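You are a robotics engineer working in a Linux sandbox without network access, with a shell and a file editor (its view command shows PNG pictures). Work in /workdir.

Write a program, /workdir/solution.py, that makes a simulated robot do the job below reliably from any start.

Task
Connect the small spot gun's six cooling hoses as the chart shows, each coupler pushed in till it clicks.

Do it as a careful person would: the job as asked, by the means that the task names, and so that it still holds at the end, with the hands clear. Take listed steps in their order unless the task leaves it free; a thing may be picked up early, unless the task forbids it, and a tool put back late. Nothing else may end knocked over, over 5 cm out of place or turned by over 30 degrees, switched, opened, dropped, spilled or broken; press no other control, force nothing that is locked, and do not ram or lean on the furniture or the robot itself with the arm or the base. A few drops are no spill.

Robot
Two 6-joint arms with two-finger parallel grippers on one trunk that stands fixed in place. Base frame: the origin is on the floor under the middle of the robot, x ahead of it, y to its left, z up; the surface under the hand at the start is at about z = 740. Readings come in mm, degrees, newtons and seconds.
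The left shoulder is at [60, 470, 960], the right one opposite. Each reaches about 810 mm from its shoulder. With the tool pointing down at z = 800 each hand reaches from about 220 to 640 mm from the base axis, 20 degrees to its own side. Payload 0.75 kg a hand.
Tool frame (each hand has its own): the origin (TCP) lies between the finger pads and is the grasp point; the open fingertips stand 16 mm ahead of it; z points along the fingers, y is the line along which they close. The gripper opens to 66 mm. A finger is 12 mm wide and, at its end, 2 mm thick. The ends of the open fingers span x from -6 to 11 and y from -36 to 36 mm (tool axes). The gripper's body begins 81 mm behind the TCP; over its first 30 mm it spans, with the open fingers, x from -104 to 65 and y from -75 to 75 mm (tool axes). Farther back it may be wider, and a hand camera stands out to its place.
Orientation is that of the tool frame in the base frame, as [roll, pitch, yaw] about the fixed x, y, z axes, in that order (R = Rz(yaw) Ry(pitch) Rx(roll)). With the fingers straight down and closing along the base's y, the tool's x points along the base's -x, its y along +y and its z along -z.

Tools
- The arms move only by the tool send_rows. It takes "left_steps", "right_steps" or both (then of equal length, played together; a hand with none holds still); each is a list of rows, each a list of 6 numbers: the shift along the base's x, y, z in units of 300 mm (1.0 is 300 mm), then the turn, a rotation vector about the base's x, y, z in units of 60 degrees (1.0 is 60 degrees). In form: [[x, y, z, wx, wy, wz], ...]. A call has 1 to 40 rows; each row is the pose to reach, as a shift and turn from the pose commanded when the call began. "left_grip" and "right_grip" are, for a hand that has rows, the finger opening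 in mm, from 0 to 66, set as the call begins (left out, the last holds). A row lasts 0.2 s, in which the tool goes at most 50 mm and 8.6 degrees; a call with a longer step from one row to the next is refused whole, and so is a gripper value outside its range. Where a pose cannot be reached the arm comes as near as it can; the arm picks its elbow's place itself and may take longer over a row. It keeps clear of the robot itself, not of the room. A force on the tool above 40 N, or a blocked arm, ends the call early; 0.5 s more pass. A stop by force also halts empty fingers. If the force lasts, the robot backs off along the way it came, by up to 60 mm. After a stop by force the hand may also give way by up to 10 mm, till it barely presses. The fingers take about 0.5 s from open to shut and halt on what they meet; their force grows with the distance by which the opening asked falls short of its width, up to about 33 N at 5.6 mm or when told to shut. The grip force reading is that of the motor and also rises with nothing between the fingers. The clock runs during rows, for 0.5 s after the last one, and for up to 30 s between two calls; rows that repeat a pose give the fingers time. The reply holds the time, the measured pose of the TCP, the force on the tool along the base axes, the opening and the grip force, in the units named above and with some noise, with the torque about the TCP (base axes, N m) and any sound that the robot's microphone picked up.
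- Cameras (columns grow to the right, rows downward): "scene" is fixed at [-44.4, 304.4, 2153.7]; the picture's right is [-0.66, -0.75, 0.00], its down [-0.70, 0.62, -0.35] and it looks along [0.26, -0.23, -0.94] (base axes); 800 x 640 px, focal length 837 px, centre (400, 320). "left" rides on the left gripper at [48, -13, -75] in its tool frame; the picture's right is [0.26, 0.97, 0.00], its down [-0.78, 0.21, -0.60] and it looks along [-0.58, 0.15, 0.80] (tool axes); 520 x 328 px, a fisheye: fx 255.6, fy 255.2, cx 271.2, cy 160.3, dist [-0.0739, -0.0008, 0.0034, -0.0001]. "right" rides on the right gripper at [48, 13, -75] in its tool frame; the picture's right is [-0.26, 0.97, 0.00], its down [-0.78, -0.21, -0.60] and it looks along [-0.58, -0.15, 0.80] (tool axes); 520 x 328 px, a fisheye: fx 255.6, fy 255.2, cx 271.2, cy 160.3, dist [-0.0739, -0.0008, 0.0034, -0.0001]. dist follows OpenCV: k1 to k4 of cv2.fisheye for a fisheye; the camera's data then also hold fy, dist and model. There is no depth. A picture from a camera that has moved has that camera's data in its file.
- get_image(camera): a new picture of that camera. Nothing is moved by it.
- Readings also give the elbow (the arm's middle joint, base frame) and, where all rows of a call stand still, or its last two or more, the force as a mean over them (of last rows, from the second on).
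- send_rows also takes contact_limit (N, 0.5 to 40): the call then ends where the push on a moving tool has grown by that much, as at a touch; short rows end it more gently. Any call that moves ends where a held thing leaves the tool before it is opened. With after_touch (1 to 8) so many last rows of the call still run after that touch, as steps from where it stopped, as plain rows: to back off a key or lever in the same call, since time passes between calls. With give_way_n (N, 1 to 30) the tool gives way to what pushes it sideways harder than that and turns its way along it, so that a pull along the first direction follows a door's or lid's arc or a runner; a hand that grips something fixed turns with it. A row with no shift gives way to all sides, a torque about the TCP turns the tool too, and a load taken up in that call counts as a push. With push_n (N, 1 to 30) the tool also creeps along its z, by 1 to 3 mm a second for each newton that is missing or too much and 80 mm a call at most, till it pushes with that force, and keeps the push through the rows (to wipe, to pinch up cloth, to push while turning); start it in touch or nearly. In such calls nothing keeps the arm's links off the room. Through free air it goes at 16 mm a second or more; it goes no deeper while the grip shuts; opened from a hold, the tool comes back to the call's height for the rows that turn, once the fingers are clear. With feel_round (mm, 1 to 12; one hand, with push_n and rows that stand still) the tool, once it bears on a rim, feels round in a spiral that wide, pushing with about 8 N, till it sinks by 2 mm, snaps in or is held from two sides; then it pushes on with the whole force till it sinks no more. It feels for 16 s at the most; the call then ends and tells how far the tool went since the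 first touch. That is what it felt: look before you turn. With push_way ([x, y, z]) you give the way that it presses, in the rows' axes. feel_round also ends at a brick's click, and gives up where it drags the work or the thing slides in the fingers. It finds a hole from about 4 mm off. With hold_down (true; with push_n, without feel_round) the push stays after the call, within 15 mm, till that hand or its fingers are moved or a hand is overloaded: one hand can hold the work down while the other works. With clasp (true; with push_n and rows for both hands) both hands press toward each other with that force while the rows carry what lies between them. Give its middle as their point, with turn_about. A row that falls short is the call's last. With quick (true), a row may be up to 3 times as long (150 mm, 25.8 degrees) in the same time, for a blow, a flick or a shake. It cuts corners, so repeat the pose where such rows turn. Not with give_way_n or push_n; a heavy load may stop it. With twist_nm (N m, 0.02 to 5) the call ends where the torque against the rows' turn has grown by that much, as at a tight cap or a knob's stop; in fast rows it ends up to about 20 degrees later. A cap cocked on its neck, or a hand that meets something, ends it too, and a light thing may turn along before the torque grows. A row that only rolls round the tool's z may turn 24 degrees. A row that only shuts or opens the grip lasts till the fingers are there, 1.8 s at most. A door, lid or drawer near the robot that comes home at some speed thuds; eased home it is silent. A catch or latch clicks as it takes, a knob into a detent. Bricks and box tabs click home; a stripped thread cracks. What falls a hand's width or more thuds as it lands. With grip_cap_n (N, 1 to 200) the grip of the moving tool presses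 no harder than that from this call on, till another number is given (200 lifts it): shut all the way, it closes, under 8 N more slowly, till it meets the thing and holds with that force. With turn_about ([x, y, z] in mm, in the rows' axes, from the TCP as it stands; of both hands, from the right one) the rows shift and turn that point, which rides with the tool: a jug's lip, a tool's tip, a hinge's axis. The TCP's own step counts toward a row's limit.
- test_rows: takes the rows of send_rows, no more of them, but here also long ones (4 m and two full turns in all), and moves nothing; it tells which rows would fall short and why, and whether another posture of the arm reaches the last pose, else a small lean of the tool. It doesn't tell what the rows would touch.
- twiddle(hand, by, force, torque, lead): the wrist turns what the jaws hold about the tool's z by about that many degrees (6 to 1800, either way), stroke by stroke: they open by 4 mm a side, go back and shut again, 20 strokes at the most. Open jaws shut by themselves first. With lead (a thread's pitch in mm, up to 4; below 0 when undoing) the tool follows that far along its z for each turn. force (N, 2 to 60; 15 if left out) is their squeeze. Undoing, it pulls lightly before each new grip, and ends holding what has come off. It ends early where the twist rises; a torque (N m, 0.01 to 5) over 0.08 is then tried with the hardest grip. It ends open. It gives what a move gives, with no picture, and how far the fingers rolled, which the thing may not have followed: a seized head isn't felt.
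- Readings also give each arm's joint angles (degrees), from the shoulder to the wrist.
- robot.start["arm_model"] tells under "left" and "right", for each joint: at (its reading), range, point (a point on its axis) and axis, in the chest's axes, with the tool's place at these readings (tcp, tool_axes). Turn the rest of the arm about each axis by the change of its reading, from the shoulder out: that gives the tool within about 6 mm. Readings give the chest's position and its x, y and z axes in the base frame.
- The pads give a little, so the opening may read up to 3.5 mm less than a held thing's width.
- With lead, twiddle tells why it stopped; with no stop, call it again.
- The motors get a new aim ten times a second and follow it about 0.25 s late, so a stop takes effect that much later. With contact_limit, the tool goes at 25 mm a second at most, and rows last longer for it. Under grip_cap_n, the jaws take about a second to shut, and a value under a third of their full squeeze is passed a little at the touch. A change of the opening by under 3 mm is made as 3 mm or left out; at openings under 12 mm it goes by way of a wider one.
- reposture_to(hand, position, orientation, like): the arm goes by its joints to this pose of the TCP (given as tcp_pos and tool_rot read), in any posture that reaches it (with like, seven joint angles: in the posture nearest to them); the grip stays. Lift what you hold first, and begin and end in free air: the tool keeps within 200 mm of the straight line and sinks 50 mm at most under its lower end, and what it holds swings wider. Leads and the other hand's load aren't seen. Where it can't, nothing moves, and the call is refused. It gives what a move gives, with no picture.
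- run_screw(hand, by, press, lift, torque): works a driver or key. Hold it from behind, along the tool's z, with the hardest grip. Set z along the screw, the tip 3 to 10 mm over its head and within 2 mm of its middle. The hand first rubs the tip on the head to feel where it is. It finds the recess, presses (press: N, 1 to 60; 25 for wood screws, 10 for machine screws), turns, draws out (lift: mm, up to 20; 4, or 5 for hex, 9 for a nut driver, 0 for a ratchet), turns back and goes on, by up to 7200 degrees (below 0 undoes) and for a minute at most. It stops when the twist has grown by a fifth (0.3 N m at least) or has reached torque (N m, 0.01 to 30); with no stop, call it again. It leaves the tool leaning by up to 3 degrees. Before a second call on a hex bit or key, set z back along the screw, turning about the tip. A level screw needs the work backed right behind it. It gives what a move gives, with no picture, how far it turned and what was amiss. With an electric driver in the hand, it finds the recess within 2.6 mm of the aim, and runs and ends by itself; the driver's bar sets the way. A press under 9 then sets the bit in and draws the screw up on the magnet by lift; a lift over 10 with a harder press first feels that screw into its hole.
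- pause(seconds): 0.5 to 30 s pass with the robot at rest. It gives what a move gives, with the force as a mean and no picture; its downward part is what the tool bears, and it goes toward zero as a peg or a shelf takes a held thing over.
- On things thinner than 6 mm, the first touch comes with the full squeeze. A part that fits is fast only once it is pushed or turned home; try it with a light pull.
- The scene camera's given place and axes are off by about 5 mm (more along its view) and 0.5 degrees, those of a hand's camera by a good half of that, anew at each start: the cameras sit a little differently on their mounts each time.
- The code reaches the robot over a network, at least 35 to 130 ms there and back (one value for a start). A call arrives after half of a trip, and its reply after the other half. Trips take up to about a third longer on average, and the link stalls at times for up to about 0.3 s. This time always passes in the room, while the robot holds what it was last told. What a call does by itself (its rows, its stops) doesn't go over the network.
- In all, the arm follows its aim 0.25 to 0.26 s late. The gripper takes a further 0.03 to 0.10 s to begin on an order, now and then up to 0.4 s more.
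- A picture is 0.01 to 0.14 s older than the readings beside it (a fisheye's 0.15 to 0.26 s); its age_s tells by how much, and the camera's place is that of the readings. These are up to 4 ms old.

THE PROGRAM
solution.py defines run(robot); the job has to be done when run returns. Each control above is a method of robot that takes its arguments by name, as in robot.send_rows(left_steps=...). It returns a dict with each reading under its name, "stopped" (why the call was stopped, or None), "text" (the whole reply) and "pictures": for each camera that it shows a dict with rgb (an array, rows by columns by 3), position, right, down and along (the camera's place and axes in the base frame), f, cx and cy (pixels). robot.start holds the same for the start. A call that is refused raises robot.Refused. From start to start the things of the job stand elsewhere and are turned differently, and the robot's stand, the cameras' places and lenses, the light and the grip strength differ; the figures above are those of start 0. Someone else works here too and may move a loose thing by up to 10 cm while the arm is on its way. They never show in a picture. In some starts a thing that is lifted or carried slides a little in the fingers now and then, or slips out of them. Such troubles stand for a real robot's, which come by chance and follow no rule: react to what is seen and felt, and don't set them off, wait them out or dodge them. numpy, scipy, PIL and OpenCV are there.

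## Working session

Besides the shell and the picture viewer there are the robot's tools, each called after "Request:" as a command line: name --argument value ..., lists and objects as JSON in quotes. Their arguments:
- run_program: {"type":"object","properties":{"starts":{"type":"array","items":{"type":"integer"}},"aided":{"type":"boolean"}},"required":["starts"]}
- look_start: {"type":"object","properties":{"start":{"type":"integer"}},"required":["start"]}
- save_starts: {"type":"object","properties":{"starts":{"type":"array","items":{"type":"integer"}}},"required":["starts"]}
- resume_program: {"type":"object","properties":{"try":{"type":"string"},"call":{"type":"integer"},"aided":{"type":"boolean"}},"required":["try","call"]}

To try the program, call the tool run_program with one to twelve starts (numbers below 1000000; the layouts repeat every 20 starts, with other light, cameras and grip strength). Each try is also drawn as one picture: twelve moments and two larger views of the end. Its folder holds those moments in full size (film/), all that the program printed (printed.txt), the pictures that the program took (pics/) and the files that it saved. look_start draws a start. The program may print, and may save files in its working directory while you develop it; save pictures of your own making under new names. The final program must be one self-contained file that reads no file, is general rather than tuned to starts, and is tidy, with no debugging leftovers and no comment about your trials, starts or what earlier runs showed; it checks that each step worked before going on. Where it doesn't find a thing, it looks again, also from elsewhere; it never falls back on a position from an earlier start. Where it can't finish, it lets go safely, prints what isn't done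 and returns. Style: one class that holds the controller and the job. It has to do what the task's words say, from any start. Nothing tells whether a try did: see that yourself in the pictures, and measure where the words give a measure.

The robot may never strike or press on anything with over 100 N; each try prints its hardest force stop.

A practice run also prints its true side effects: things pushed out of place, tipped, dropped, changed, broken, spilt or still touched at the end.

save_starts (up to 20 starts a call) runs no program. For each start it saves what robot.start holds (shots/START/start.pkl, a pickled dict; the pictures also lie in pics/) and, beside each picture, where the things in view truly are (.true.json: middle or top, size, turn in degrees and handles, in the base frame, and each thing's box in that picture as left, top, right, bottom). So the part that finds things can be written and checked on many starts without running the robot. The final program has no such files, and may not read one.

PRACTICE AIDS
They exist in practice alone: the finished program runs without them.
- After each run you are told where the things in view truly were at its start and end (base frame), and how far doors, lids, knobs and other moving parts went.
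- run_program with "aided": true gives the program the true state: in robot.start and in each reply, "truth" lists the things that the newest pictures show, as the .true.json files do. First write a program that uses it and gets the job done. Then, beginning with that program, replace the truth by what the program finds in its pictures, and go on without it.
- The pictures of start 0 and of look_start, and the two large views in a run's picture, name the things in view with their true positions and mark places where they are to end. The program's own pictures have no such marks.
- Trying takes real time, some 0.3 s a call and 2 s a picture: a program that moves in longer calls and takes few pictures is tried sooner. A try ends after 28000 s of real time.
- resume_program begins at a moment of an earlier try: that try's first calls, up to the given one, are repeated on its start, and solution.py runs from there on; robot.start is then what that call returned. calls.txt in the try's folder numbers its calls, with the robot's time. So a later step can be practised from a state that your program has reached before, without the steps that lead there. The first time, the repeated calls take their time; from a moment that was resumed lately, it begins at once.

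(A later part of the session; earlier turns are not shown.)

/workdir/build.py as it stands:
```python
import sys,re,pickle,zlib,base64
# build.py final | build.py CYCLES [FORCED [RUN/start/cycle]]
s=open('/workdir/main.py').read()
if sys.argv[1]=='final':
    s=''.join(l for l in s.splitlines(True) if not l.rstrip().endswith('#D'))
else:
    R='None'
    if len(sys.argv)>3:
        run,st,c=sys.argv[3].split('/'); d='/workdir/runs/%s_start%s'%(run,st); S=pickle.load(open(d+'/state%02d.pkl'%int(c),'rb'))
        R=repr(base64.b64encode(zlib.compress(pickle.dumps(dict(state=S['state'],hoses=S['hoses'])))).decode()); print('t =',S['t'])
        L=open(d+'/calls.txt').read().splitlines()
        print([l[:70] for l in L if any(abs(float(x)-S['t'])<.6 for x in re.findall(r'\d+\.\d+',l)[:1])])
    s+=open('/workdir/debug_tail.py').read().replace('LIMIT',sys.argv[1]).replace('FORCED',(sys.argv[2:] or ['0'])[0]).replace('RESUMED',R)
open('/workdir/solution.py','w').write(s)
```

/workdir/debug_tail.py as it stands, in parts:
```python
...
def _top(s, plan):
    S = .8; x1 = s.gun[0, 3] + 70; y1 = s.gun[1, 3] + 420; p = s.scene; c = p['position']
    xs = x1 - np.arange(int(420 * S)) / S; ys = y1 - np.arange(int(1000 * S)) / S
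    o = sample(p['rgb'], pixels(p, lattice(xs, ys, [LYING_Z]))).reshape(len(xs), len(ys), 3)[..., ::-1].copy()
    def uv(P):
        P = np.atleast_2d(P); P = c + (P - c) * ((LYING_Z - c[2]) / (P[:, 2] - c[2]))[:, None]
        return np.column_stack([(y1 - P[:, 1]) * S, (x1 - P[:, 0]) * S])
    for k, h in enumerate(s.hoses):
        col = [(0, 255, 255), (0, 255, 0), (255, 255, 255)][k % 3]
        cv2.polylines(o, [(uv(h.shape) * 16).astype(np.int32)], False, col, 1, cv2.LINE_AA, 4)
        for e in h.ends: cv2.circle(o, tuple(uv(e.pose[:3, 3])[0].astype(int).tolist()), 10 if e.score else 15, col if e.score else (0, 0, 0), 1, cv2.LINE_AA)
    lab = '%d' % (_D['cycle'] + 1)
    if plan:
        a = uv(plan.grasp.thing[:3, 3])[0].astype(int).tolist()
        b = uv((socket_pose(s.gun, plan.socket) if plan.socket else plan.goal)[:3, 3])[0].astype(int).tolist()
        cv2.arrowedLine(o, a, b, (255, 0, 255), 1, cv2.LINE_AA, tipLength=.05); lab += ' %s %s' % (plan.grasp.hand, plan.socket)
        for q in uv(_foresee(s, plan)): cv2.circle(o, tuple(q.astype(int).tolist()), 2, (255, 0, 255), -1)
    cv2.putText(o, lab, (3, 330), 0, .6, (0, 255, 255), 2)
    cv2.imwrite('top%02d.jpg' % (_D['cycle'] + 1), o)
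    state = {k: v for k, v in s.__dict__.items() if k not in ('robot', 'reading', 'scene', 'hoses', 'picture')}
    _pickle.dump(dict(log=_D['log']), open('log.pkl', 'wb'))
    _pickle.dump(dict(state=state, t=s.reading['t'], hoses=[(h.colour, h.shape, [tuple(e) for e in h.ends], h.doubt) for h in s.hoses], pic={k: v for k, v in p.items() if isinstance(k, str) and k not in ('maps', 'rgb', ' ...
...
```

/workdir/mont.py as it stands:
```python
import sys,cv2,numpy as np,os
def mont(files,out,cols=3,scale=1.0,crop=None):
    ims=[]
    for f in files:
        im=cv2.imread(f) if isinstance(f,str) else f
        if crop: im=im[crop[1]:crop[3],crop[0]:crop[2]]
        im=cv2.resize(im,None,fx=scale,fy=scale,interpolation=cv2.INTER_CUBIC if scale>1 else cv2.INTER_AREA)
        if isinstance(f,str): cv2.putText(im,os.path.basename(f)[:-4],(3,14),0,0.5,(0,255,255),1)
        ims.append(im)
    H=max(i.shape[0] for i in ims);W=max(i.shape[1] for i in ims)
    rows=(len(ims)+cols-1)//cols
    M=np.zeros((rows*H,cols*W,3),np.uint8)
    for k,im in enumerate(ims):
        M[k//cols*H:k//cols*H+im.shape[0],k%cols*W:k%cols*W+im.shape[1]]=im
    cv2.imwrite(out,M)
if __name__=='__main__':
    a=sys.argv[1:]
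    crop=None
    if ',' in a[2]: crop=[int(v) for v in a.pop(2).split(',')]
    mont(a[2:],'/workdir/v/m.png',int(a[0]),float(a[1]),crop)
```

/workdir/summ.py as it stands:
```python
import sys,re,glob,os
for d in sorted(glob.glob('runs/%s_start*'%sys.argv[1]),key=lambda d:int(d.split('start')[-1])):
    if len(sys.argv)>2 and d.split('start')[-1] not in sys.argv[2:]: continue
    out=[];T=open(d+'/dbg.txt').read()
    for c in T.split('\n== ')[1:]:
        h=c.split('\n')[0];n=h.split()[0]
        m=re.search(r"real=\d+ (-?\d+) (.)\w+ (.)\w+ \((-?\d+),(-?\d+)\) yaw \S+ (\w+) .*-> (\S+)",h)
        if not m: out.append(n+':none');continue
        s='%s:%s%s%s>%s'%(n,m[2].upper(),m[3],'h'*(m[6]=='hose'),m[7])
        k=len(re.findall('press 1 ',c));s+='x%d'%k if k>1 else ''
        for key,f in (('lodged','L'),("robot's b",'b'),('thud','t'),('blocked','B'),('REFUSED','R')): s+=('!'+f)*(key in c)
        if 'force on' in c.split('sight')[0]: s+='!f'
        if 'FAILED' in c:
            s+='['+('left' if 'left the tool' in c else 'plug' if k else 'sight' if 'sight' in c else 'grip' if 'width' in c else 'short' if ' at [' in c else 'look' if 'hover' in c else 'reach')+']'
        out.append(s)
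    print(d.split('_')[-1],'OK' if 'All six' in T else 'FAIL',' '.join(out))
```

```bash
cd /workdir && sed -n 1020,1527p main.py
```

```text
        yaws = winding(shapes, seat, name)[:, None] + errors[:, 2]
        couplers = level_pose(shapes[:, None, -1] + errors * [1, 1, 0], yaws)
        costs = self.plug_costs(couplers, yaws, name, [(20, lean, 0) for lean in (0, -18, 18)], crowd)
        return 25 * np.log1p(costs.min((2, 3)) / 25).mean(1)

    def overhang(self, shapes, margin):
        """How far these shapes come within that margin of the table's edges, or of the end of the room on the right."""
        x, y, _ = np.moveaxis(apply(inv(self.gun), shapes), -1, 0)
        return sum(excess(margin, room.min(-1)) for room in (x - TABLE_EDGE_X, TABLE_EDGE_Y - y, y - ROOM_END_Y))

    def hangs(self, hose):
        """Whether a hose's last end has gone over an edge."""
        return self.overhang(hose.shape[-5:], 0) > 5 + 20 * bool(hose.ends[1].score)

    def burial(self, shapes, pairs, allowed):
        """By how much more than is allowed each point lies within the loops between these pairs of sockets."""
        points = apply(inv(self.gun), shapes)
        return reduce(np.maximum, (loop_depth(pair, points) - allowed for pair in pairs), 0 * points[..., 0])

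    def disorder(self, shapes, error=0):
        """Cost of shapes, foreseen with that error, that near an edge, are sharply bent, or end among finished loops."""
        finished = [pair for pair in PAIRS if set(pair) <= set(self.plugged)]
        risk = .3 * self.overhang(shapes, 20 + error) + 3 * self.overhang(shapes[:, [0, -1]], 12 + error)
        return (np.minimum(risk, 150) + 15 * excess((np.radians(np.diff(link_yaws(shapes))) ** 2).sum(1), 1)
                + .6 * np.minimum(self.burial(shapes[:, -1], finished, -15), 70))

    def grasp(self, hand, hose, thing, on_hose, grip, crowd, height=CARRY_Z):
        """How to take a thing, draw it clear of the gun and of a hose that covers its tip, and lift it."""
        covered = not on_hose and crowd.query(apply(thing, [18 * EX, TIP * EX]))[0].min() < 9
        x, back = apply(inv(self.gun), thing[:3, 3])[0], pose(-35 * covered * EX)
        leaning = thing @ rolled(grip[1])
        way_out = [leaning @ pose(10 * EZ), pose(-excess(x, -45) * EX + 12 * EZ) @ leaning @ back,
                   raised(pose(-excess(x, -70) * EX) @ thing @ back, height)]
        return Grasp(hand, hose.colour, leaning, on_hose, holding(*grip, on_hose), np.array(way_out), None)

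    def plug_plans(self, hose, name, crowd):
        """Plans that plug a hose's last end into that socket, the cheapest first.

        A first end should leave the second easy to plug, and should rather pull the hose than push it into a heap.
        """
        other, end = hose.ends
        yaw = winding(hose.shape, other.socket, name)
        costs = self.plug_costs(end.pose, np.array(yaw), name, PLUG_GRIPS, crowd)
        costs += 150 * excess(.6, end.score) + 25 * (not other.score) + 4 * excess(hose.doubt, 22)
        if not other.socket:
            out = self.grasp(None, hose, end.pose, False, PLUG_GRIPS[0], crowd).way_out[-1]
            places = [end.pose, out, *socket_pose(self.gun, name) @ pose([(SEATED - 38) * EX, SEATED * EX])]
            ways = np.array([[[*T[:2, 3], spin]] for T, spin in zip(places, (0, 0, -yaw, -yaw))])
            shapes = dragged(hose, [LINKS], ways, False)[:, ::-1]
            costs += (np.minimum(self.outlook(shapes, name, PARTNER[name], crowd), 25) + self.disorder(shapes)
                      + .5 * excess(290, norm((places[-1] - other.pose)[:2, 3])))
        for g, h in zip(*ranked(costs)):
            grasp = self.grasp(HANDS[h], hose, end.pose, False, PLUG_GRIPS[g], crowd)
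            yield Plan(costs[g, h], grasp, name, self.arrival(HANDS[h], name, PLUG_GRIPS[g][0])[1])

    def moving_costs(self, tools, goals, turns, crowd):
        """What it costs each hand to go on from these poses of the tool and to lay down at the goals, after these turns."""
        spins = np.stack([tool_yaw(self.shoulder[hand], goals) - tool_yaw(self.shoulder[hand], tools) for hand in HANDS], -1)
        return .5 * self.pick_costs(goals, crowd) + 200 * (abs(spins - turns[..., None]) > 90)

    def clearing_plans(self, hose, others, crowd):
        """Plans that draw a loose hose's last end toward the robot, out of the way of the loops to come."""
        other, end = hose.ends
        spots = apply(self.gun, lattice(np.arange(-255, -180, 10), np.arange(-510, 301, 15), [LYING_Z - SOCKET_Z]))
        side, away = np.sign((end.pose - other.pose)[1, 3]), spots - other.pose[:3, 3]
        pulls = norm(away, axis=1) * np.sign(side * away[:, 1]) - HOSE_LENGTH - 2 * STUB
        spots, away, pulls = (values[abs(pulls - 70) < 85] for values in (spots, away, pulls))
        if not len(spots):
            return
        yaws = (bearing(away) + 90 * side) / 2
        turns = wrap(yaws - bearing(end.pose[:3, 0]))[:, None]
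        ways = np.array([np.tile(end.pose[:3, 3] * [1, 1, 0], (len(spots), 1)), np.hstack([spots[:, :2], turns])])
        shapes = dragged(hose, [LINKS] * len(spots), ways, True)
        before, after = (self.burial(line, PAIRS, 15).mean(-1) for line in (hose.shape, shapes))
        beside = sum((KDTree(resample(near.shape, 100)).query(shapes)[0] < 14).sum(1) * (1 + (near.colour == hose.colour))
                     for near in others)
        results = 1.5 * after + 200 * (after > .85 * before) + .5 * beside + .05 * abs(pulls - 15) + self.disorder(shapes)
        tools = taking(end.pose, SHIFT_GRIPS)
        goals = level_pose(spots, yaws)[:, None] @ [holding(tilt, 0, flip) for tilt, _, flip in SHIFT_GRIPS]
        costs = (self.pick_costs(tools, crowd) + self.grip_costs(SHIFT_GRIPS)[:, None] + 150 * excess(.6, end.score)
                 + 2 * self.moving_costs(tools, goals, turns, crowd) + results[:, None, None])
        for i, g, h in zip(*ranked(costs)):
            grasp = self.grasp(HANDS[h], hose, end.pose, False, SHIFT_GRIPS[g], crowd)
            yield Plan(costs[i, g, h], grasp, None, level_pose(spots[i], yaws[i]))

    def handholds(self, hose, crowd):
        """Where a hose can be taken: its nodes, their poses, the tool's poses by grip, and the costs by grip and hand."""
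        end = hose.ends[1]
        things = np.array([*level_pose(hose.shape[2:-2], bearing(hose.shape[3:-1] - hose.shape[1:-3])), end.pose])
        tools = np.array([*taking(things[:-1], SHIFT_GRIPS, True), taking(end.pose, SHIFT_GRIPS)])
        unsure = 200 * ((self.overhang(things[:, None, :3, 3], 0) > 3) | (things[:, 2, 3] > LYING_Z + 2))
        unsure[-1] += 60 * (end.score < .4)
        costs = self.pick_costs(tools, crowd) + self.grip_costs(SHIFT_GRIPS)[:, None] + unsure[:, None, None]
        return np.r_[2:LINKS - 1, LINKS], things, tools, costs

    def shift_plans(self, hose, name, crowd, trials=1200):
        """Plans that take a hose somewhere and lay it so that its last end can be plugged, the cheapest first.

        Held between its ends, it is dragged low, so that they don't spring away.
        """
        seat, end = hose.ends[0].socket, hose.ends[1]
        nodes, things, tools, picks = self.handholds(hose, crowd)
        odds = np.exp((picks.min() - picks) / 8 + (picks.min(1, keepdims=True) - picks) / 3)
        odds[-1] *= 4
        p, g, h = np.unravel_index(self.rng.choice(odds.size, trials, p=odds.ravel() / odds.sum()), odds.shape)

        start, moves, on_hose = things[p, :3, 3], self.rng.normal(size=(trials, 3)) * [70, 80, 30], nodes[p] < LINKS
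        goal, root = start + moves * [1, 1, 0], hose.shape[0]
        moves[:, 2] += wrap(bearing(goal - root) - bearing(start - root)) * (1 + bool(seat))
        goals = level_pose(goal, bearing(things[p, :3, 0]) + moves[:, 2])
        laying = goals @ np.array([holding(tilt, 0, flip) for tilt, _, flip in SHIFT_GRIPS])[g]
        heights = np.where(on_hose, DRAG_Z, CARRY_Z)
        paths = np.linspace(start, goal, 8) * [1, 1, 0] + heights[:, None] * EZ
        taut = excess(norm(goal - root, axis=1), nodes[p] * HOSE_LENGTH / LINKS) * bool(seat)
        costs = (picks[p, g, h] + self.moving_costs(tools[p, g], laying, moves[:, 2], crowd)[np.arange(trials), h]
                 + 2 * taut + 40 * (crowd.query(paths)[0].min(0) < 14) + .03 * norm(moves, axis=1))

        good = np.argsort(costs)[:trials // 2]
        start, near_gun = start[good] * [1, 1, 0], excess(apply(inv(self.gun), start[good])[:, :1], -70)
        shapes = dragged(hose, nodes[p[good]], np.array([start, start - near_gun * EX, start + moves[good]]), True)
        moved = norm(shapes[:, -1] - hose.shape[-1], axis=1)
        costs = (costs[good] + self.outlook(shapes, seat, name, crowd) + self.disorder(shapes, 35 * on_hose[good])
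                 + .02 * moved + excess(50, moved) * (.3 + 2 * excess(.6, end.score)))
        for i, cost in zip(good[np.argsort(costs)], np.sort(costs)[:20]):
            grasp = self.grasp(HANDS[h[i]], hose, things[p[i]], on_hose[i], SHIFT_GRIPS[g[i]], crowd, heights[i])
            yield Plan(cost, grasp, None, goals[i])

    def fetch_plans(self, hose, crowd):
        """Plans that bring back the free end of a seated hose from beyond the table's edge.

        The hose is taken far out, drawn toward the gun, lifted till its end hangs free, and laid to one side.
        """
        seat = hose.ends[0].socket
        nodes, things, tools, picks = (values[:-1] for values in self.handholds(hose, crowd))
        side = 1 if SOCKET_Y[seat] < min(SOCKET_Y[PARTNER[seat]], -100) else -1
        stages, yaws = np.array([[-.55, .2, .25], [-.35, .35, .55], [-.5, .45, -.17]]), 180 - side * np.array([30, 85, 105])
        slack = nodes * (HOSE_LENGTH + 2 * STUB) / LINKS - STUB
        ways = socket_pose(self.gun, seat) @ level_pose(
            (SEATED - STUB) * EX + slack[:, None, None] * stages * [1, side, 1], yaws)
        layings = ways[:, -1:] @ [holding(tilt, 0, flip) for tilt, _, flip in SHIFT_GRIPS]
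        turns = yaws[-1] - link_yaws(hose.shape)[nodes, None]
        costs = picks + self.moving_costs(tools, layings, turns, crowd) + 8 * (LINKS / 2 - nodes)[:, None, None]
        for p, g, h in zip(*ranked(costs, 60)):
            grasp = self.grasp(HANDS[h], hose, things[p], True, SHIFT_GRIPS[g], crowd)
            yield Plan(costs[p, g, h], grasp._replace(way_out=np.array([grasp.way_out[0], *ways[p, :2]])), None, ways[p, 2])

    def unplug_plans(self, hose, crowd):
        """Plans that pull out a hose's first end and lay it down, unless the hose would then slide off the table.

        It is laid so far off that a free second end is drawn along, or to its own side of a seated one, where it
        won't spring away.
        """
        end, other = hose.ends
        if not other.socket and self.overhang(hose.shape, 12) > 0:
            return
        spots = apply(self.gun, lattice(np.arange(-230, -100, 40), np.arange(-480, 301, 30), [LYING_Z - SOCKET_Z]))
        away, side = (spots - other.pose[:3, 3])[:, :2], np.sign((end.pose - other.pose)[1, 3])
        if other.socket:
            goals, misses = level_pose(spots, 70 * side), 2 * norm(away - (-125, 295 * side), axis=1)
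        else:
            goals, misses = level_pose(spots, bearing(away).clip(-50, 50)), abs(norm(away, axis=1) - 1.25 * HOSE_LENGTH)
        layings = self.pick_costs(goals @ holding(20), crowd) + .15 * misses[:, None] + 8 * self.rng.random((len(spots), 2))
        arrivals, rolls = np.transpose([self.arrival(hand, end.socket, 20) for hand in HANDS])
        costs = .5 * layings + arrivals + 20 * bool(other.score) + self.misgivings(end.pose[:2, 3])
        for g, h in zip(*ranked(costs)):
            way_out = self.approach(end.socket, rolls[h])[1::-1]
            grasp = Grasp(HANDS[h], hose.colour, end.pose @ rolled(rolls[h]), False, holding(20), way_out, end.socket)
            yield Plan(costs[g, h], grasp, None, goals[g])

    def feasible(self, plan):
        grasp = plan.grasp
        tool = grasp.thing @ grasp.held
        onward = self.approach(plan.socket, plan.goal) if plan.socket else [raised(plan.goal, grasp.way_out[-1, 2, 3]), plan.goal]
        way = [self.parking(grasp.hand), raised(hovering(tool), TRAVEL_Z), hovering(tool), tool,
               *np.concatenate([grasp.way_out, onward]) @ grasp.held]
        q = self.posture(grasp.hand, route(self.shoulder[grasp.hand], way))
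        on_table = np.array([tool] * (not grasp.seat) + way[-1:] * (not plan.socket))
        return (((JOINT_RANGE[0] < q) & (q < JOINT_RANGE[1])).all() and abs(np.diff(q, axis=0)).max() < 40
                and np.min(self.clearances(on_table)) > 0)

    def loose_choices(self, hose, others, crowd):
        """What can be done with a hose that sits in no socket.

        Hoses on top and near the gun go first. No loop should be made over a loose hose: that one is cleared away.
        A hose that hangs over an edge is plugged at once, as it might fall if it were laid down.
        """
        loose = [other for other in others if not other.ends[1].socket]
        burden = 45 * sum(covers(self.scene, other, hose) for other in loose)
        delay = np.interp(-apply(inv(self.gun), hose.shape)[:, 0], (0, 45, 130, 300), (0, 100, 170, 205)).mean() + burden
        hanging = self.hangs(hose) or self.hangs(reverse(hose))
        for way in (hose, reverse(hose)):
            for pair in CHART[hose.colour]:
                if not set(pair) & set(self.plugged):
                    name = pair[int(way.shape[-1, 1] < way.shape[0, 1])]
                    harm = sum(min(15 * self.burial(other.shape, [pair], 30).max(), 400) for other in loose)
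                    yield 0 if hanging else delay + harm, self.plug_plans(way, name, crowd)
                    if not hanging:
                        yield delay + harm + 45 + 8 * self.shifts, self.shift_plans(way, name, crowd)
            if self.burial(way.shape[-8:], self.missing(), 48).any() and not hanging:
                yield 260 + burden + 15 * self.shifts, self.clearing_plans(way, others, crowd)

    def choices(self, hose):
        """What can be done with a hose, as pairs of a fixed cost and plans that are only made when they are asked for.

        A mistake is undone first. Next comes a hose that is half done; it is taken out again if it makes no headway.
        """
        others = [other for other in self.hoses if other is not hose]
        crowd, (seat, last) = crowd_of(others), (end.socket for end in hose.ends)
        faulty = [way for way in (hose, reverse(hose))
                  if way.ends[0].socket and (astray(way, self.plugged) or way.ends[0].socket not in self.clicked)]
        if faulty:
            yield from ((-300, self.unplug_plans(way, crowd)) for way in faulty)
        elif not seat:
            yield from self.loose_choices(hose, others, crowd)
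        elif not last and self.hangs(hose):
            yield -100 + 20 * self.shifts, self.fetch_plans(hose, crowd)
        elif not last:
            yield -100, self.plug_plans(hose, PARTNER[seat], crowd)
            yield -80 + 8 * self.shifts, self.shift_plans(hose, PARTNER[seat], crowd)
< truncated lines 220-227 >
... best.cost:
                plan = next(filter(self.feasible, plans), None)
                DEBUG_OPTION(self, fixed, plans, plan)  #D
                if plan and (best is None or fixed + plan.cost < best.cost):
                    best = plan._replace(cost=fixed + plan.cost)
        return best

    def missing(self):
        """The chart's pairs of sockets that no hose is seen to join with both couplers clicked in."""
        joined = [seats(hose) & self.clicked for hose in self.hoses]
        return [pair for pair in PAIRS if set(pair) not in joined]

    # Handling

    def take(self, hand, tool, on_hose):
        """Comes down on a thing, narrowing the fingers so that they slip in beside it; tells how far it fell short."""
        for height, opening in ((7, None), (2, 14 if on_hose else 21), (0, None), (0, None)):
            self.go(hand, tool @ pose(-height * EZ), opening=opening, stride=10)
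            miss = apply(inv(tool), self.tool(hand)[:3, 3])
            print('   at', miss, self.reading[hand + '_ft_force'])  #D
            if not height and miss[2] > -1.2 or self.reading[hand + '_ft_force'][2] > 18:
                break
        return -miss[2]

    def make_room(self, hand, tool, aside):
        """Pushes a coupler each way with the open fingers and comes down again; tells how far they still fall short."""
        for shift in (10, -10, 0):
            lifted = self.tool(hand) @ pose(-2 * EZ)
            self.go(hand, lifted, raised(pose(1.2 * shift * aside) @ tool, lifted[2, 3]), stride=6)
            short = self.take(hand, pose(shift * aside) @ tool, False)
            print('   room', shift, aside, round(short, 1))  #D
            if short < 4:
                break
        return short

    def spot(self, grasp):
        """Goes over the thing and finds it with the hand's camera: its pose, or None.

        What isn't seen lying flat is sought higher up: a hose may arch, and a coupler may stand on its nose.
        """
        hand, centre, axes = grasp.hand, grasp.thing[:3, 3], grasp.thing[:3, :3]
        self.skew[hand] = pose(rotation=turn(rotvec(self.gun_skew[hand]) * EZ))
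        hover = hovering(pose(self.offset[hand]) @ grasp.thing @ grasp.held)
        if not self.go(hand, raised(hover, TRAVEL_Z), hover, opening=LOOK_OPENING):
            return None
        pic = self.picture(hand)
        offset, match = register(self.scene, pic, centre, self.offset[hand])
        doubt = [.1, 3, 3, .01, 1, 8] if grasp.on_hose else [4, 3, 5, .01, 3, 5]
        thing, share = fit_thing(pic, pose(centre + offset, axes), grasp.colour, grasp.on_hose, doubt)
        if share < .7:
            lift, dip, doubt = (25, 0, [.1, 5, 15, .01, 8, 8]) if grasp.on_hose else (7, 22, [5, 4, 5, .01, 7, 7])
            guess = pose(centre + offset + lift * EZ, turn(dip * np.cross(EZ, axes[:, 0])) @ axes)
            high, high_share = fit_thing(pic, guess, grasp.colour, grasp.on_hose, doubt)
            if high_share > share + .2 * grasp.on_hose and high[2, 3] > (centre + offset)[2]:
                thing, share = high, high_share
        clear = np.min(self.clearances(np.array([pose(centre, thing[:3, :3]) @ grasp.held]))) > -5
        print('  hover: reg', offset, round(match, 2), 'fit', thing[:3, 3] - centre, rotvec(inv(grasp.thing) @ thing), 'clear' if clear else 'TIGHT', round(share, 2))  #D
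        return thing if match > .45 and share > .35 and clear else None

    def pick(self, grasp, firmly):
        """Takes hold of a lying thing and lifts it; tells whether it is held."""
        hand, on_hose, thing = grasp.hand, grasp.on_hose, self.spot(grasp)
        if thing is None:
            return False
        self.go(hand, thing @ grasp.held @ pose(-20 * EZ), opening=GRASP_OPENING, stride=15)
        doubt = [.1, 2, 3, .01, 1, 4] if on_hose else [2, 2, 3, .01, 2, 3]
        pic = self.picture(hand)
        thing, share = fit_thing(pic, thing, grasp.colour, on_hose, doubt)
        print('  near: fit', (thing - grasp.thing)[:3, 3], rotvec(inv(grasp.thing) @ thing), round(share, 2))  #D
        if share < .35:
            return False
        surprise = (thing - grasp.thing)[:3, 3] - self.offset[hand]
        self.offset[hand] = self.offset[hand] + surprise / 2 * (surprise[2] < 10)
        deeper = np.clip(surprise[2] - 8, 0, 5) * on_hose
        short = self.take(hand, thing @ grasp.held @ pose(deeper * EZ), on_hose)
        if 4 < short < 13 and not on_hose:
            short = self.make_room(hand, thing @ grasp.held, roomier_side(pic, thing))
        if short > 4 and firmly:
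            return False
        self.grip(hand, 0, grip_cap_n=15 if on_hose else 200)
        print('  width', self.reading[hand + '_width'], self.reading[hand + '_finger_force'])  #D
        if self.holds(grasp):
            shift = pose((self.tool(hand) - grasp.thing @ grasp.held)[:3, 3])
            self.go(hand, *shift @ grasp.way_out @ grasp.held, stride=15)
        return self.holds(grasp)

    def holds(self, grasp):
        low, high = (4.6, 11) if grasp.on_hose else (12.5, 18.5)
        return low < self.reading[grasp.hand + '_width'] < high

    def lay_down(self, grasp, goal):
        """Lowers the held thing at the goal. If it can't get there, it goes down a little nearer the gun than it is."""
        hand, goal = grasp.hand, pose(self.offset[grasp.hand] + 6 * EZ) @ goal
        for height, stride, tries in ((grasp.way_out[-1, 2, 3], 20, 1), (goal[2, 3] + 12, 15, 4), (0, 8, 1)):
            for _ in range(tries):
                if self.go(hand, raised(goal, height) @ grasp.held, stride=stride):
                    break
                goal[:2, 3] = (self.tool(hand) @ inv(grasp.held))[:2, 3] + (15, 0)

    def sight(self, grasp, name, held, doubt):
        """The tool's pose in the held coupler's frame, or None if coupler or socket aren't seen as they should be."""
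        hand = grasp.hand
        pic, tool = self.picture(hand), self.tool(hand)
        play = np.array([3, 1, 3, .01, 5, 2]) * min(doubt / 3, 1)
        coupler, share = fit_thing(pic, tool @ inv(held), grasp.colour, False, play)
        socket, count = fit_socket(pic, self.socket(hand, name), name, self.plugged, coupler, [doubt] * 3 + [doubt / 4] * 3)
        slip = grasp.held @ inv(tool) @ coupler
        print('  sight: slip', slip[:3, 3], rotvec(slip), round(share, 2), 'socket', (socket - socket_pose(self.gun, name))[:3, 3], rotvec(socket), round(count), 'tip', apply(inv(socket) @ coupler, TIP * EX))  #D
        firm = self.holds(grasp) and abs(slip[0, 3]) < 6 and abs(slip[2, 3]) < 5 and norm(rotvec(slip)) < 14
        if not firm or share < .35 or count < 25:
            return None
        self.true_up(hand, name, socket)
        return inv(coupler) @ tool

    def socket(self, hand, name):
        """A socket's pose as this hand finds it."""
        return pose(self.gun_offset[hand]) @ socket_pose(self.gun, name)

    def aim(self, hand, name, held, tip):
        """The tool's pose that lines the coupler up with the socket, its tip at that place of the socket's frame."""
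        socket, axes = self.socket(hand, name), (self.tool(hand) @ inv(held))[:3, :3]
        lined_up = turn(np.degrees(np.cross(axes[:, 0], socket[:3, 0]))) @ axes
        return pose(apply(socket, tip - TIP * EX), lined_up) @ held

    def tip(self, hand, name, held):
        """Where the held coupler's tip is in the socket's frame."""
        return apply(inv(self.socket(hand, name)) @ self.tool(hand) @ inv(held), TIP * EX)

    def push_in(self, hand, name, held, aside=(0, 0, 0)):
        """Feeds the coupler into the bore in small steps, then pushes till it clicks; tells how deep its tip is."""
        tip = partial(self.tip, hand, name, held)

        def ahead(step):
            return self.aim(hand, name, held, (tip()[0] + step) * EX + aside)

        for _ in range(12):
            if tip()[0] < 0:
                self.go(hand, ahead(3), gain=.85)
                print('   tip', tip(), self.reading[hand + '_ft_force'])  #D
        sag = self.sag(hand)
        for force, least_depth in PUSHES:
            if self.snapped or not least_depth < tip()[0] < 24:
                break
            if not self.press(hand, ahead(2.5), held, sag, force):
                sag = np.zeros(6)
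            print('   press', force, tip(), self.reading[hand + '_ft_force'], 'STOP' * bool(self.reading['stopped']), 'SNAP' * self.snapped)  #D
        self.press(hand, self.tool(hand), held, sag, 0)
        return tip()[0]

    def take_seated(self, grasp, name, roll):
        """Takes hold of a coupler that sits in a socket; tells whether one is seen there."""
        hand = grasp.hand
        guess = self.socket(hand, name) @ pose((SEATED - 2) * EX) @ rolled(roll)
        self.go(hand, guess @ grasp.held @ pose(-30 * EZ), stride=12)
        coupler, share = fit_thing(self.picture(hand), guess, grasp.colour, False, [4, 3, 3, .01, 3, 3])
        print('  lodged', (inv(guess) @ coupler)[:3, 3], round(share, 2))  #D
        if share > .35:
            self.take(hand, coupler @ grasp.held, False)
            self.grip(hand, 0, grip_cap_n=200)
            print('  width', self.reading[hand + '_width'], self.reading[hand + '_finger_force'])  #D
        return share > .35

    def push_home(self, grasp, name, roll):
        """Takes fresh holds of a coupler that sticks in its socket and pushes again; tells whether it is still there."""
        grasp = grasp._replace(held=holding(20))
        for _ in range(3):
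            self.let_go(grasp.hand)
            if not self.take_seated(grasp, name, roll):
                return False
            held = self.sight(grasp, name, grasp.held, 3)
            if held is not None:
                self.push_in(grasp.hand, name, held)
            if self.snapped:
                break
        return True

    def unplug(self, grasp):
        """Pulls a coupler out of its socket and lifts it; tells whether it is held."""
        hand, name, roll = grasp.hand, grasp.seat, rotvec(inv(self.gun) @ grasp.thing)[0]
        self.skew[hand] = self.gun_skew[hand]
        hover = hovering(pose(self.gun_offset[hand]) @ grasp.thing @ grasp.held)
        if not self.go(hand, raised(hover, TRAVEL_Z), hover, opening=GRASP_OPENING):
            return False
        guess = self.socket(hand, name)
        socket, count = fit_socket(self.picture(hand), guess, name, self.plugged, None, [6, 6, 6, 1.5, 1.5, 1.5])
        print('  seat', (socket - guess)[:3, 3], rotvec(socket), round(count))  #D
        if count < 25:
            return False
        self.true_up(hand, name, socket)
        if not (self.take_seated(grasp, name, roll) and self.holds(grasp)):
            return False
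        held = grasp.held
        sag, start = self.sag(hand), self.tip(hand, name, held)[0]
        for force in PULLS:
            if not self.press(hand, self.aim(hand, name, held, (self.tip(hand, name, held)[0] - 2.5) * EX), held, sag, -force):
                sag = np.zeros(6)
            print('   pull', force, self.tip(hand, name, held), self.reading[hand + '_ft_force'], self.reading[hand + '_width'], 'STOP' * bool(self.reading['stopped']))  #D
            if self.tip(hand, name, held)[0] < start - 12:
                break
        self.press(hand, self.tool(hand), held, sag, 0)
        if not self.holds(grasp) or self.tip(hand, name, held)[0] > start - 10:
            return False
        self.clicked.discard(name)
        self.go(hand, self.aim(hand, name, held, -14 * EX), *pose(self.gun_offset[hand]) @ grasp.way_out @ grasp.held,
                stride=15)
        return self.holds(grasp)

    def plug(self, grasp, name, roll):
        """Carries the held coupler to its socket and pushes it in; tells whether it sits there."""
        hand, self.snapped = grasp.hand, False
        self.skew[hand] = self.gun_skew[hand]
        self.go(hand, *pose(self.gun_offset[hand]) @ self.approach(name, roll)[:2] @ grasp.held, stride=20)
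        held = self.sight(grasp, name, grasp.held, 6) if self.holds(grasp) else None
        for aside in ([0, 0, 0], [0, 0, 0], [0, 0, 0], [0, 0, 1.2], [0, 1.2, 0], [0, -1.2, 0], [0, 0, -1.2]):
            if held is None:
                break
            for gap in (19, 14):
                self.go(hand, self.aim(hand, name, held, -gap * EX), stride=12)
            held = self.sight(grasp, name, held, 2)
            if held is not None:
                depth = self.push_in(hand, name, held, aside)
                if self.snapped or depth > 8:
                    return self.snapped or self.push_home(grasp, name, roll)
                for gap in (8, 24):
                    self.go(hand, self.aim(hand, name, held, -gap * EX), stride=6)
                held = self.sight(grasp, name, held, 4)
        return False

    def carry_out(self, plan):
        """Tells whether the plan worked."""
        grasp, name = plan.grasp, plan.socket
        if not (self.unplug(grasp) if grasp.seat else self.pick(grasp, firmly=bool(name))):
            return False
        if not name:
            self.lay_down(grasp, plan.goal)
            self.shifts, self.failures = (0, []) if grasp.seat else (self.shifts + 1, self.failures)
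            return True
        if self.plug(grasp, name, plan.goal):
            self.plugged.append(name)
            self.clicked |= {name} if self.snapped else set()
            self.shifts, self.failures = 0, []
            return True
        if self.holds(grasp):
            self.go(grasp.hand, self.approach(name, plan.goal)[0] @ grasp.held, grasp.way_out[-1] @ grasp.held)
            self.lay_down(grasp, pose(-12 * EZ) @ grasp.way_out[1])
        return False

    def run(self):
        for hand in HANDS:
            self.park(hand)
        if not self.locate_gun():
            print('Nothing is connected: the gun was not found.')
            return
        for hand in HANDS:
            ready = self.calibrate(hand)
            self.park(hand)
            if not ready:
                print(f'Nothing is connected: the {hand} hand did not see the sockets.')
                return
        self.survey()
        lookouts, idle = itertools.cycle(HANDS), 0
        for _ in range(100):
            if not self.missing() or idle > 5:
                break
            plan = self.best_plan()
            DEBUG_PLAN(self, plan)  #D
            if plan:
                if not self.carry_out(plan):
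                    self.failures.append((plan.grasp.hand, plan.grasp.thing[:3, 3]))
                    print('  FAILED')  #D
                self.let_go(plan.grasp.hand)
                self.park(plan.grasp.hand)
            self.survey()
            idle = 0 if plan else idle + 1
            if idle % 3:
                self.look_again(next(lookouts))
        left = ', '.join('-'.join(sorted(pair)) for pair in self.missing())
        print('Not connected: ' + left if left else 'All six hoses are connected.')


def run(robot):
    HoseFitter(robot).run()
```

```bash
cd /workdir && sed -n 1236,1250p main.py; python3 summ.py 025 44 | tail -40; python3 build.py 12 0 025/44/16; python3 build.py 12 0 025/44/17; python3 build.py 12 0 024/25/18; python3 mont.py 4 0.48 runs/025_start44/top{01,02,03,04,13,14,15,16,17,18,19,20}.jpg
```

```text
        elif not last:
            yield -100, self.plug_plans(hose, PARTNER[seat], crowd)
            yield -80 + 8 * self.shifts, self.shift_plans(hose, PARTNER[seat], crowd)
            yield 30 - 12 * (self.shifts + len(self.failures)), self.unplug_plans(hose, crowd)
        elif hose.doubt > 28 and any(COLOUR[pair[0]] == hose.colour for pair in self.missing()):
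            yield 1500 - hose.doubt, self.unplug_plans(hose, crowd)

    def best_plan(self):
        best = None
        for fixed, plans in sorted((choice for hose in self.hoses for choice in self.choices(hose)), key=itemgetter(0)):
            if best is None or fixed < best.cost:
                plan = next(filter(self.feasible, plans), None)
                DEBUG_OPTION(self, fixed, plans, plan)  #D
                if plan and (best is None or fixed + plan.cost < best.cost):
                    best = plan._replace(cost=fixed + plan.cost)
start44 FAIL 1:Rr>~ 2:Lr>~ 3:Rr>4 4:Lrh>~ 5:Lr>B 6:Lb>2[short] 7:Rb>C 8:Lb>2[sight] 9:Rb>2 10:Lr>5 11:Rr>D 12:Rr>F[short] 13:Lrh>~ 14:Rr>F!b[short] 15:Lr>6 16:Rrh>~!f 17:Rrh>~!f 18:Rrh>~!f 19:Rrh>~!f 20:Rrh>~!f 21:Rrh>~!f 22:Rrh>~!f 23:Rrh>~!f 24:Rrh>~!f 25:Rrh>~!f 26:Rr>6~!L 27:Lb>3 28:Rb>E 29:Lb>A 30:Lb>1[short] 31:Lbh>~ 32:Lb>1 33:Rr>~!t 34:none 35:none 36:none 37:none 38:none 39:none 40:none 41:none 42:none 43:none 44:none 45:none 46:none
t = 634.1
['361 634.1 s send_rows', '362 634.2 s get_image']
t = 668.0
['377 668.0 s send_rows', '378 668.0 s get_image']
t = 858.0
['492 858.0 s send_rows', '493 858.1 s get_image']
```

View /workdir/v/m.png

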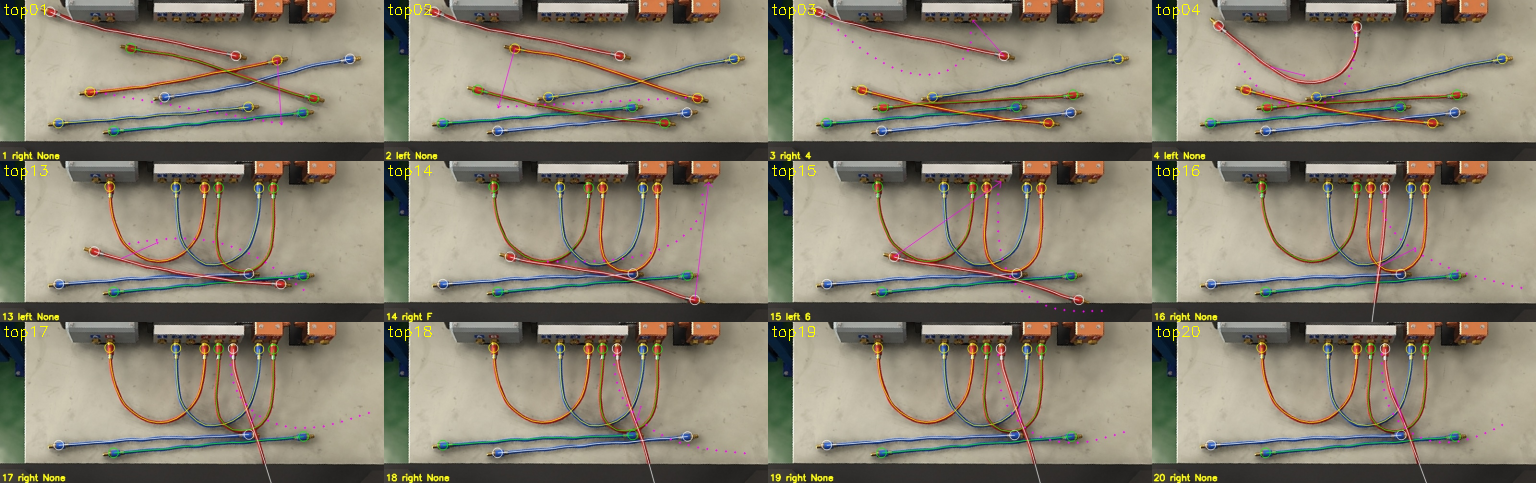

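```bash
cd /workdir && python3 build.py 12 0 025/44/16 && head -5 runs/025_start44/calls.txt && ls runs/025_start44 | grep -v '^f[0-9]' | head -30
```

```text
t = 634.1
['361 634.1 s send_rows', '362 634.2 s get_image']
1 3.8 s send_rows
2 8.3 s send_rows
3 8.4 s get_image
4 12.5 s send_rows
5 13.5 s send_rows
calls.txt
dbg.txt
film
film.png
log.pkl
pics
printed.txt
solution.py
state01.pkl
state02.pkl
state03.pkl
state04.pkl
state05.pkl
state06.pkl
state07.pkl
state08.pkl
state09.pkl
state10.pkl
state11.pkl
state12.pkl
state13.pkl
state14.pkl
state15.pkl
state16.pkl
state17.pkl
state18.pkl
state19.pkl
state20.pkl
state21.pkl
state22.pkl
```

Request:
resume_program --try "025_start44" --call 361

```text
start 44: the program crashed; ended at 634 s after 1 calls; force stops 12, the hardest at 40 N; side effects: none; picture: runs/026_start44/film.png
truly, at the start (base frame, mm): blue cooling hose middle [238.0, -33.0, 745.0]; blue hose coupler middle [213.0, 216.0, 748.0], turned 6.0 degrees; blue hose coupler middle [263.0, -282.0, 748.0], turned 6.0 degrees; blue cooling hose middle [255.0, 111.0, 745.0]; blue hose coupler middle [232.0, 360.0, 748.0], turned 5.0 degrees; blue hose coupler middle [277.0, -139.0, 748.0], turned 5.0 degrees; blue cooling hose middle [351.0, -161.0, 745.0]; blue hose coupler middle [302.0, 84.0, 748.0], turned 8.0 degrees; blue hose coupler middle [404.0, -405.0, 748.0], turned 7.0 degrees; red cooling hose middle [372.0, -71.0, 747.0]; red hose coupler middle [431.0, 171.0, 748.0], turned -11.0 degrees; red hose coupler middle [301.0, -310.0, 749.0], turned 168.0 degrees; red cooling hose middle [352.0, 31.0, 748.0]; red hose coupler middle [314.0, 278.0, 748.0], turned 7.0 degrees; red hose coupler middle [400.0, -214.0, 749.0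], turned -75.0 degrees; red cooling hose middle [464.0, 138.0, 745.0]
truly, at the end (base frame, mm): blue cooling hose middle [237.0, -34.0, 745.0]; blue hose coupler middle [213.0, 215.0, 749.0], turned -174.0 degrees; blue hose coupler middle [258.0, -283.0, 749.0], turned -175.0 degrees; blue cooling hose middle [251.0, 110.0, 745.0]; blue hose coupler middle [233.0, 359.0, 749.0], turned 5.0 degrees; blue hose coupler middle [262.0, -140.0, 749.0], turned -178.0 degrees; blue cooling hose middle [351.0, -51.0, 774.0]; blue hose coupler middle [472.0, 54.0, 802.0], turned 85.0 degrees; blue hose coupler middle [472.0, -155.0, 802.0], turned -104.0 degrees; red cooling hose middle [344.0, -121.0, 783.0]; red hose coupler middle [472.0, -54.0, 802.0], turned -91.0 degrees; red hose coupler middle [471.0, -191.0, 802.0], turned -94.0 degrees; red cooling hose middle [249.0, -77.0, 734.0]; red hose coupler middle [471.0, -90.0, 802.0], turned -91.0 degrees; red hose coupler middle [134.0, -67.0, 551.0], turned 68.0 degrees; red cooling hose middle [355.0, 98.0, 772.0]
Traceback (most recent call last):
  File "solution.py", line 1626, in run
    try: s.run(); _top(s, None)
         ~~~~~^^
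  File "solution.py", line 1511, in run
    DEBUG_PLAN(self, plan)  #D
    ~~~~~~~~~~^^^^^^^^^^^^
  File "solution.py", line 1600, in DEBUG_PLAN
    _top(s, plan); _D['cycle'] += 1
    ~~~~^^^^^^^^^
  File "solution.py", line 1593, in _top
    _pickle.dump(dict(state=state, t=s.reading['t'], hoses=[(h.colour, h.shape, [tuple(e) for e in h.ends], h.doubt) for h in s.hoses], pic={k: v for k, v in p.items() if isinstance(k, str) and k not in ('maps', 'rgb', 'dbg')}, png=cv2.imencode('.png', p['rgb'])[1]), open('state%02d.pkl' % (_D['cycle'] + 1), 'wb'))
    ~~~~~~~~~~~~^^^^^^^^^^^^^^^^^^^^^^^^^^^^^^^^^^^^^^^^^^^^^^^^^^^^^^^^^^^^^^^^^^^^^^^^^^^^^^^^^^^^^^^^^^^^^^^^^^^^^^^^^^^^^^^^^^^^^^^^^^^^^^^^^^^^^^^^^^^^^^^^^^^^^^^^^^^^^^^^^^^^^^^^^^^^^^^^^^^^^^^^^^^^^^^^^^^^^^^^^^^^^^^^^^^^^^^^^^^^^^^^^^^^^^^^^^^^^^^^^^^^^^^^^^^^^^^^^^^^^^^^^^^^^^^^^^^^^^^^^^^^^^^^^^^^^^^^^^^^
AttributeError: Can't get local object 'run.<locals>.<lambda>'
```

```bash
cd /workdir && python3 - <<'E'
s=open('debug_tail.py').read()
s=s.replace("if k not in ('robot', 'reading', 'scene', 'hoses', 'picture')}","if k not in ('robot', 'reading', 'scene', 'hoses', 'picture', '_n') and not callable(v)}")
open('debug_tail.py','w').write(s)
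E
python3 build.py 12 0 025/44/16
```

```text
t = 634.1
['361 634.1 s send_rows', '362 634.2 s get_image']
```

Request:
resume_program --try "025_start44" --call 361

```text
start 44: the program ran to its end; ended at 949 s after 151 calls; force stops 4, the hardest at 40 N; side effects: gh blue hose a on the floor; gh blue hose b on the floor; picture: runs/027_start44/film.png
truly, at the start (base frame, mm): blue cooling hose middle [238.0, -33.0, 745.0]; blue hose coupler middle [213.0, 216.0, 748.0], turned 6.0 degrees; blue hose coupler middle [263.0, -282.0, 748.0], turned 6.0 degrees; blue cooling hose middle [255.0, 111.0, 745.0]; blue hose coupler middle [232.0, 360.0, 748.0], turned 5.0 degrees; blue hose coupler middle [277.0, -139.0, 748.0], turned 5.0 degrees; blue cooling hose middle [351.0, -161.0, 745.0]; blue hose coupler middle [302.0, 84.0, 748.0], turned 8.0 degrees; blue hose coupler middle [404.0, -405.0, 748.0], turned 7.0 degrees; red cooling hose middle [372.0, -71.0, 747.0]; red hose coupler middle [431.0, 171.0, 748.0], turned -11.0 degrees; red hose coupler middle [301.0, -310.0, 749.0], turned 168.0 degrees; red cooling hose middle [352.0, 31.0, 748.0]; red hose coupler middle [314.0, 278.0, 748.0], turned 7.0 degrees; red hose coupler middle [400.0, -214.0, 749.0], turned -75.0 degrees; red cooling hose middle [464.0, 138.0, 745.0]
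truly, at the end (base frame, mm): blue cooling hose middle [247.0, 116.0, 745.0]; blue hose coupler middle [233.0, 366.0, 749.0], turned -175.0 degrees; blue hose coupler middle [253.0, -134.0, 749.0], turned 3.0 degrees; blue cooling hose middle [351.0, -50.0, 773.0]; blue hose coupler middle [472.0, 54.0, 802.0], turned 80.0 degrees; blue hose coupler middle [472.0, -155.0, 802.0], turned -109.0 degrees; red cooling hose middle [346.0, -122.0, 775.0]; red hose coupler middle [472.0, -54.0, 802.0], turned -91.0 degrees; red hose coupler middle [471.0, -191.0, 802.0], turned -86.0 degrees; red cooling hose middle [255.0, -124.0, 752.0]; red hose coupler middle [470.0, -90.0, 801.0], turned -90.0 degrees; red cooling hose middle [355.0, 99.0, 772.0]; red hose coupler middle [472.0, 220.0, 802.0], turned -89.0 degrees; red hose coupler middle [472.0, -18.0, 802.0], turned -94.0 degrees; orange weld cap carton middle [345.0, -560.0, 753.0], turned -82.0 degrees; brown spares mailer left inner wall middle [331.0, -704.0, 741.0], turned to 0.0 degrees (shut 90.0, open 0.0)
truly, parts that move: brown spares mailer left inner wall turns from 90 (shut) to 0 (open) degrees: 0 at the start, 0 to 0 on the way, 0 at the end
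cycle limit
```

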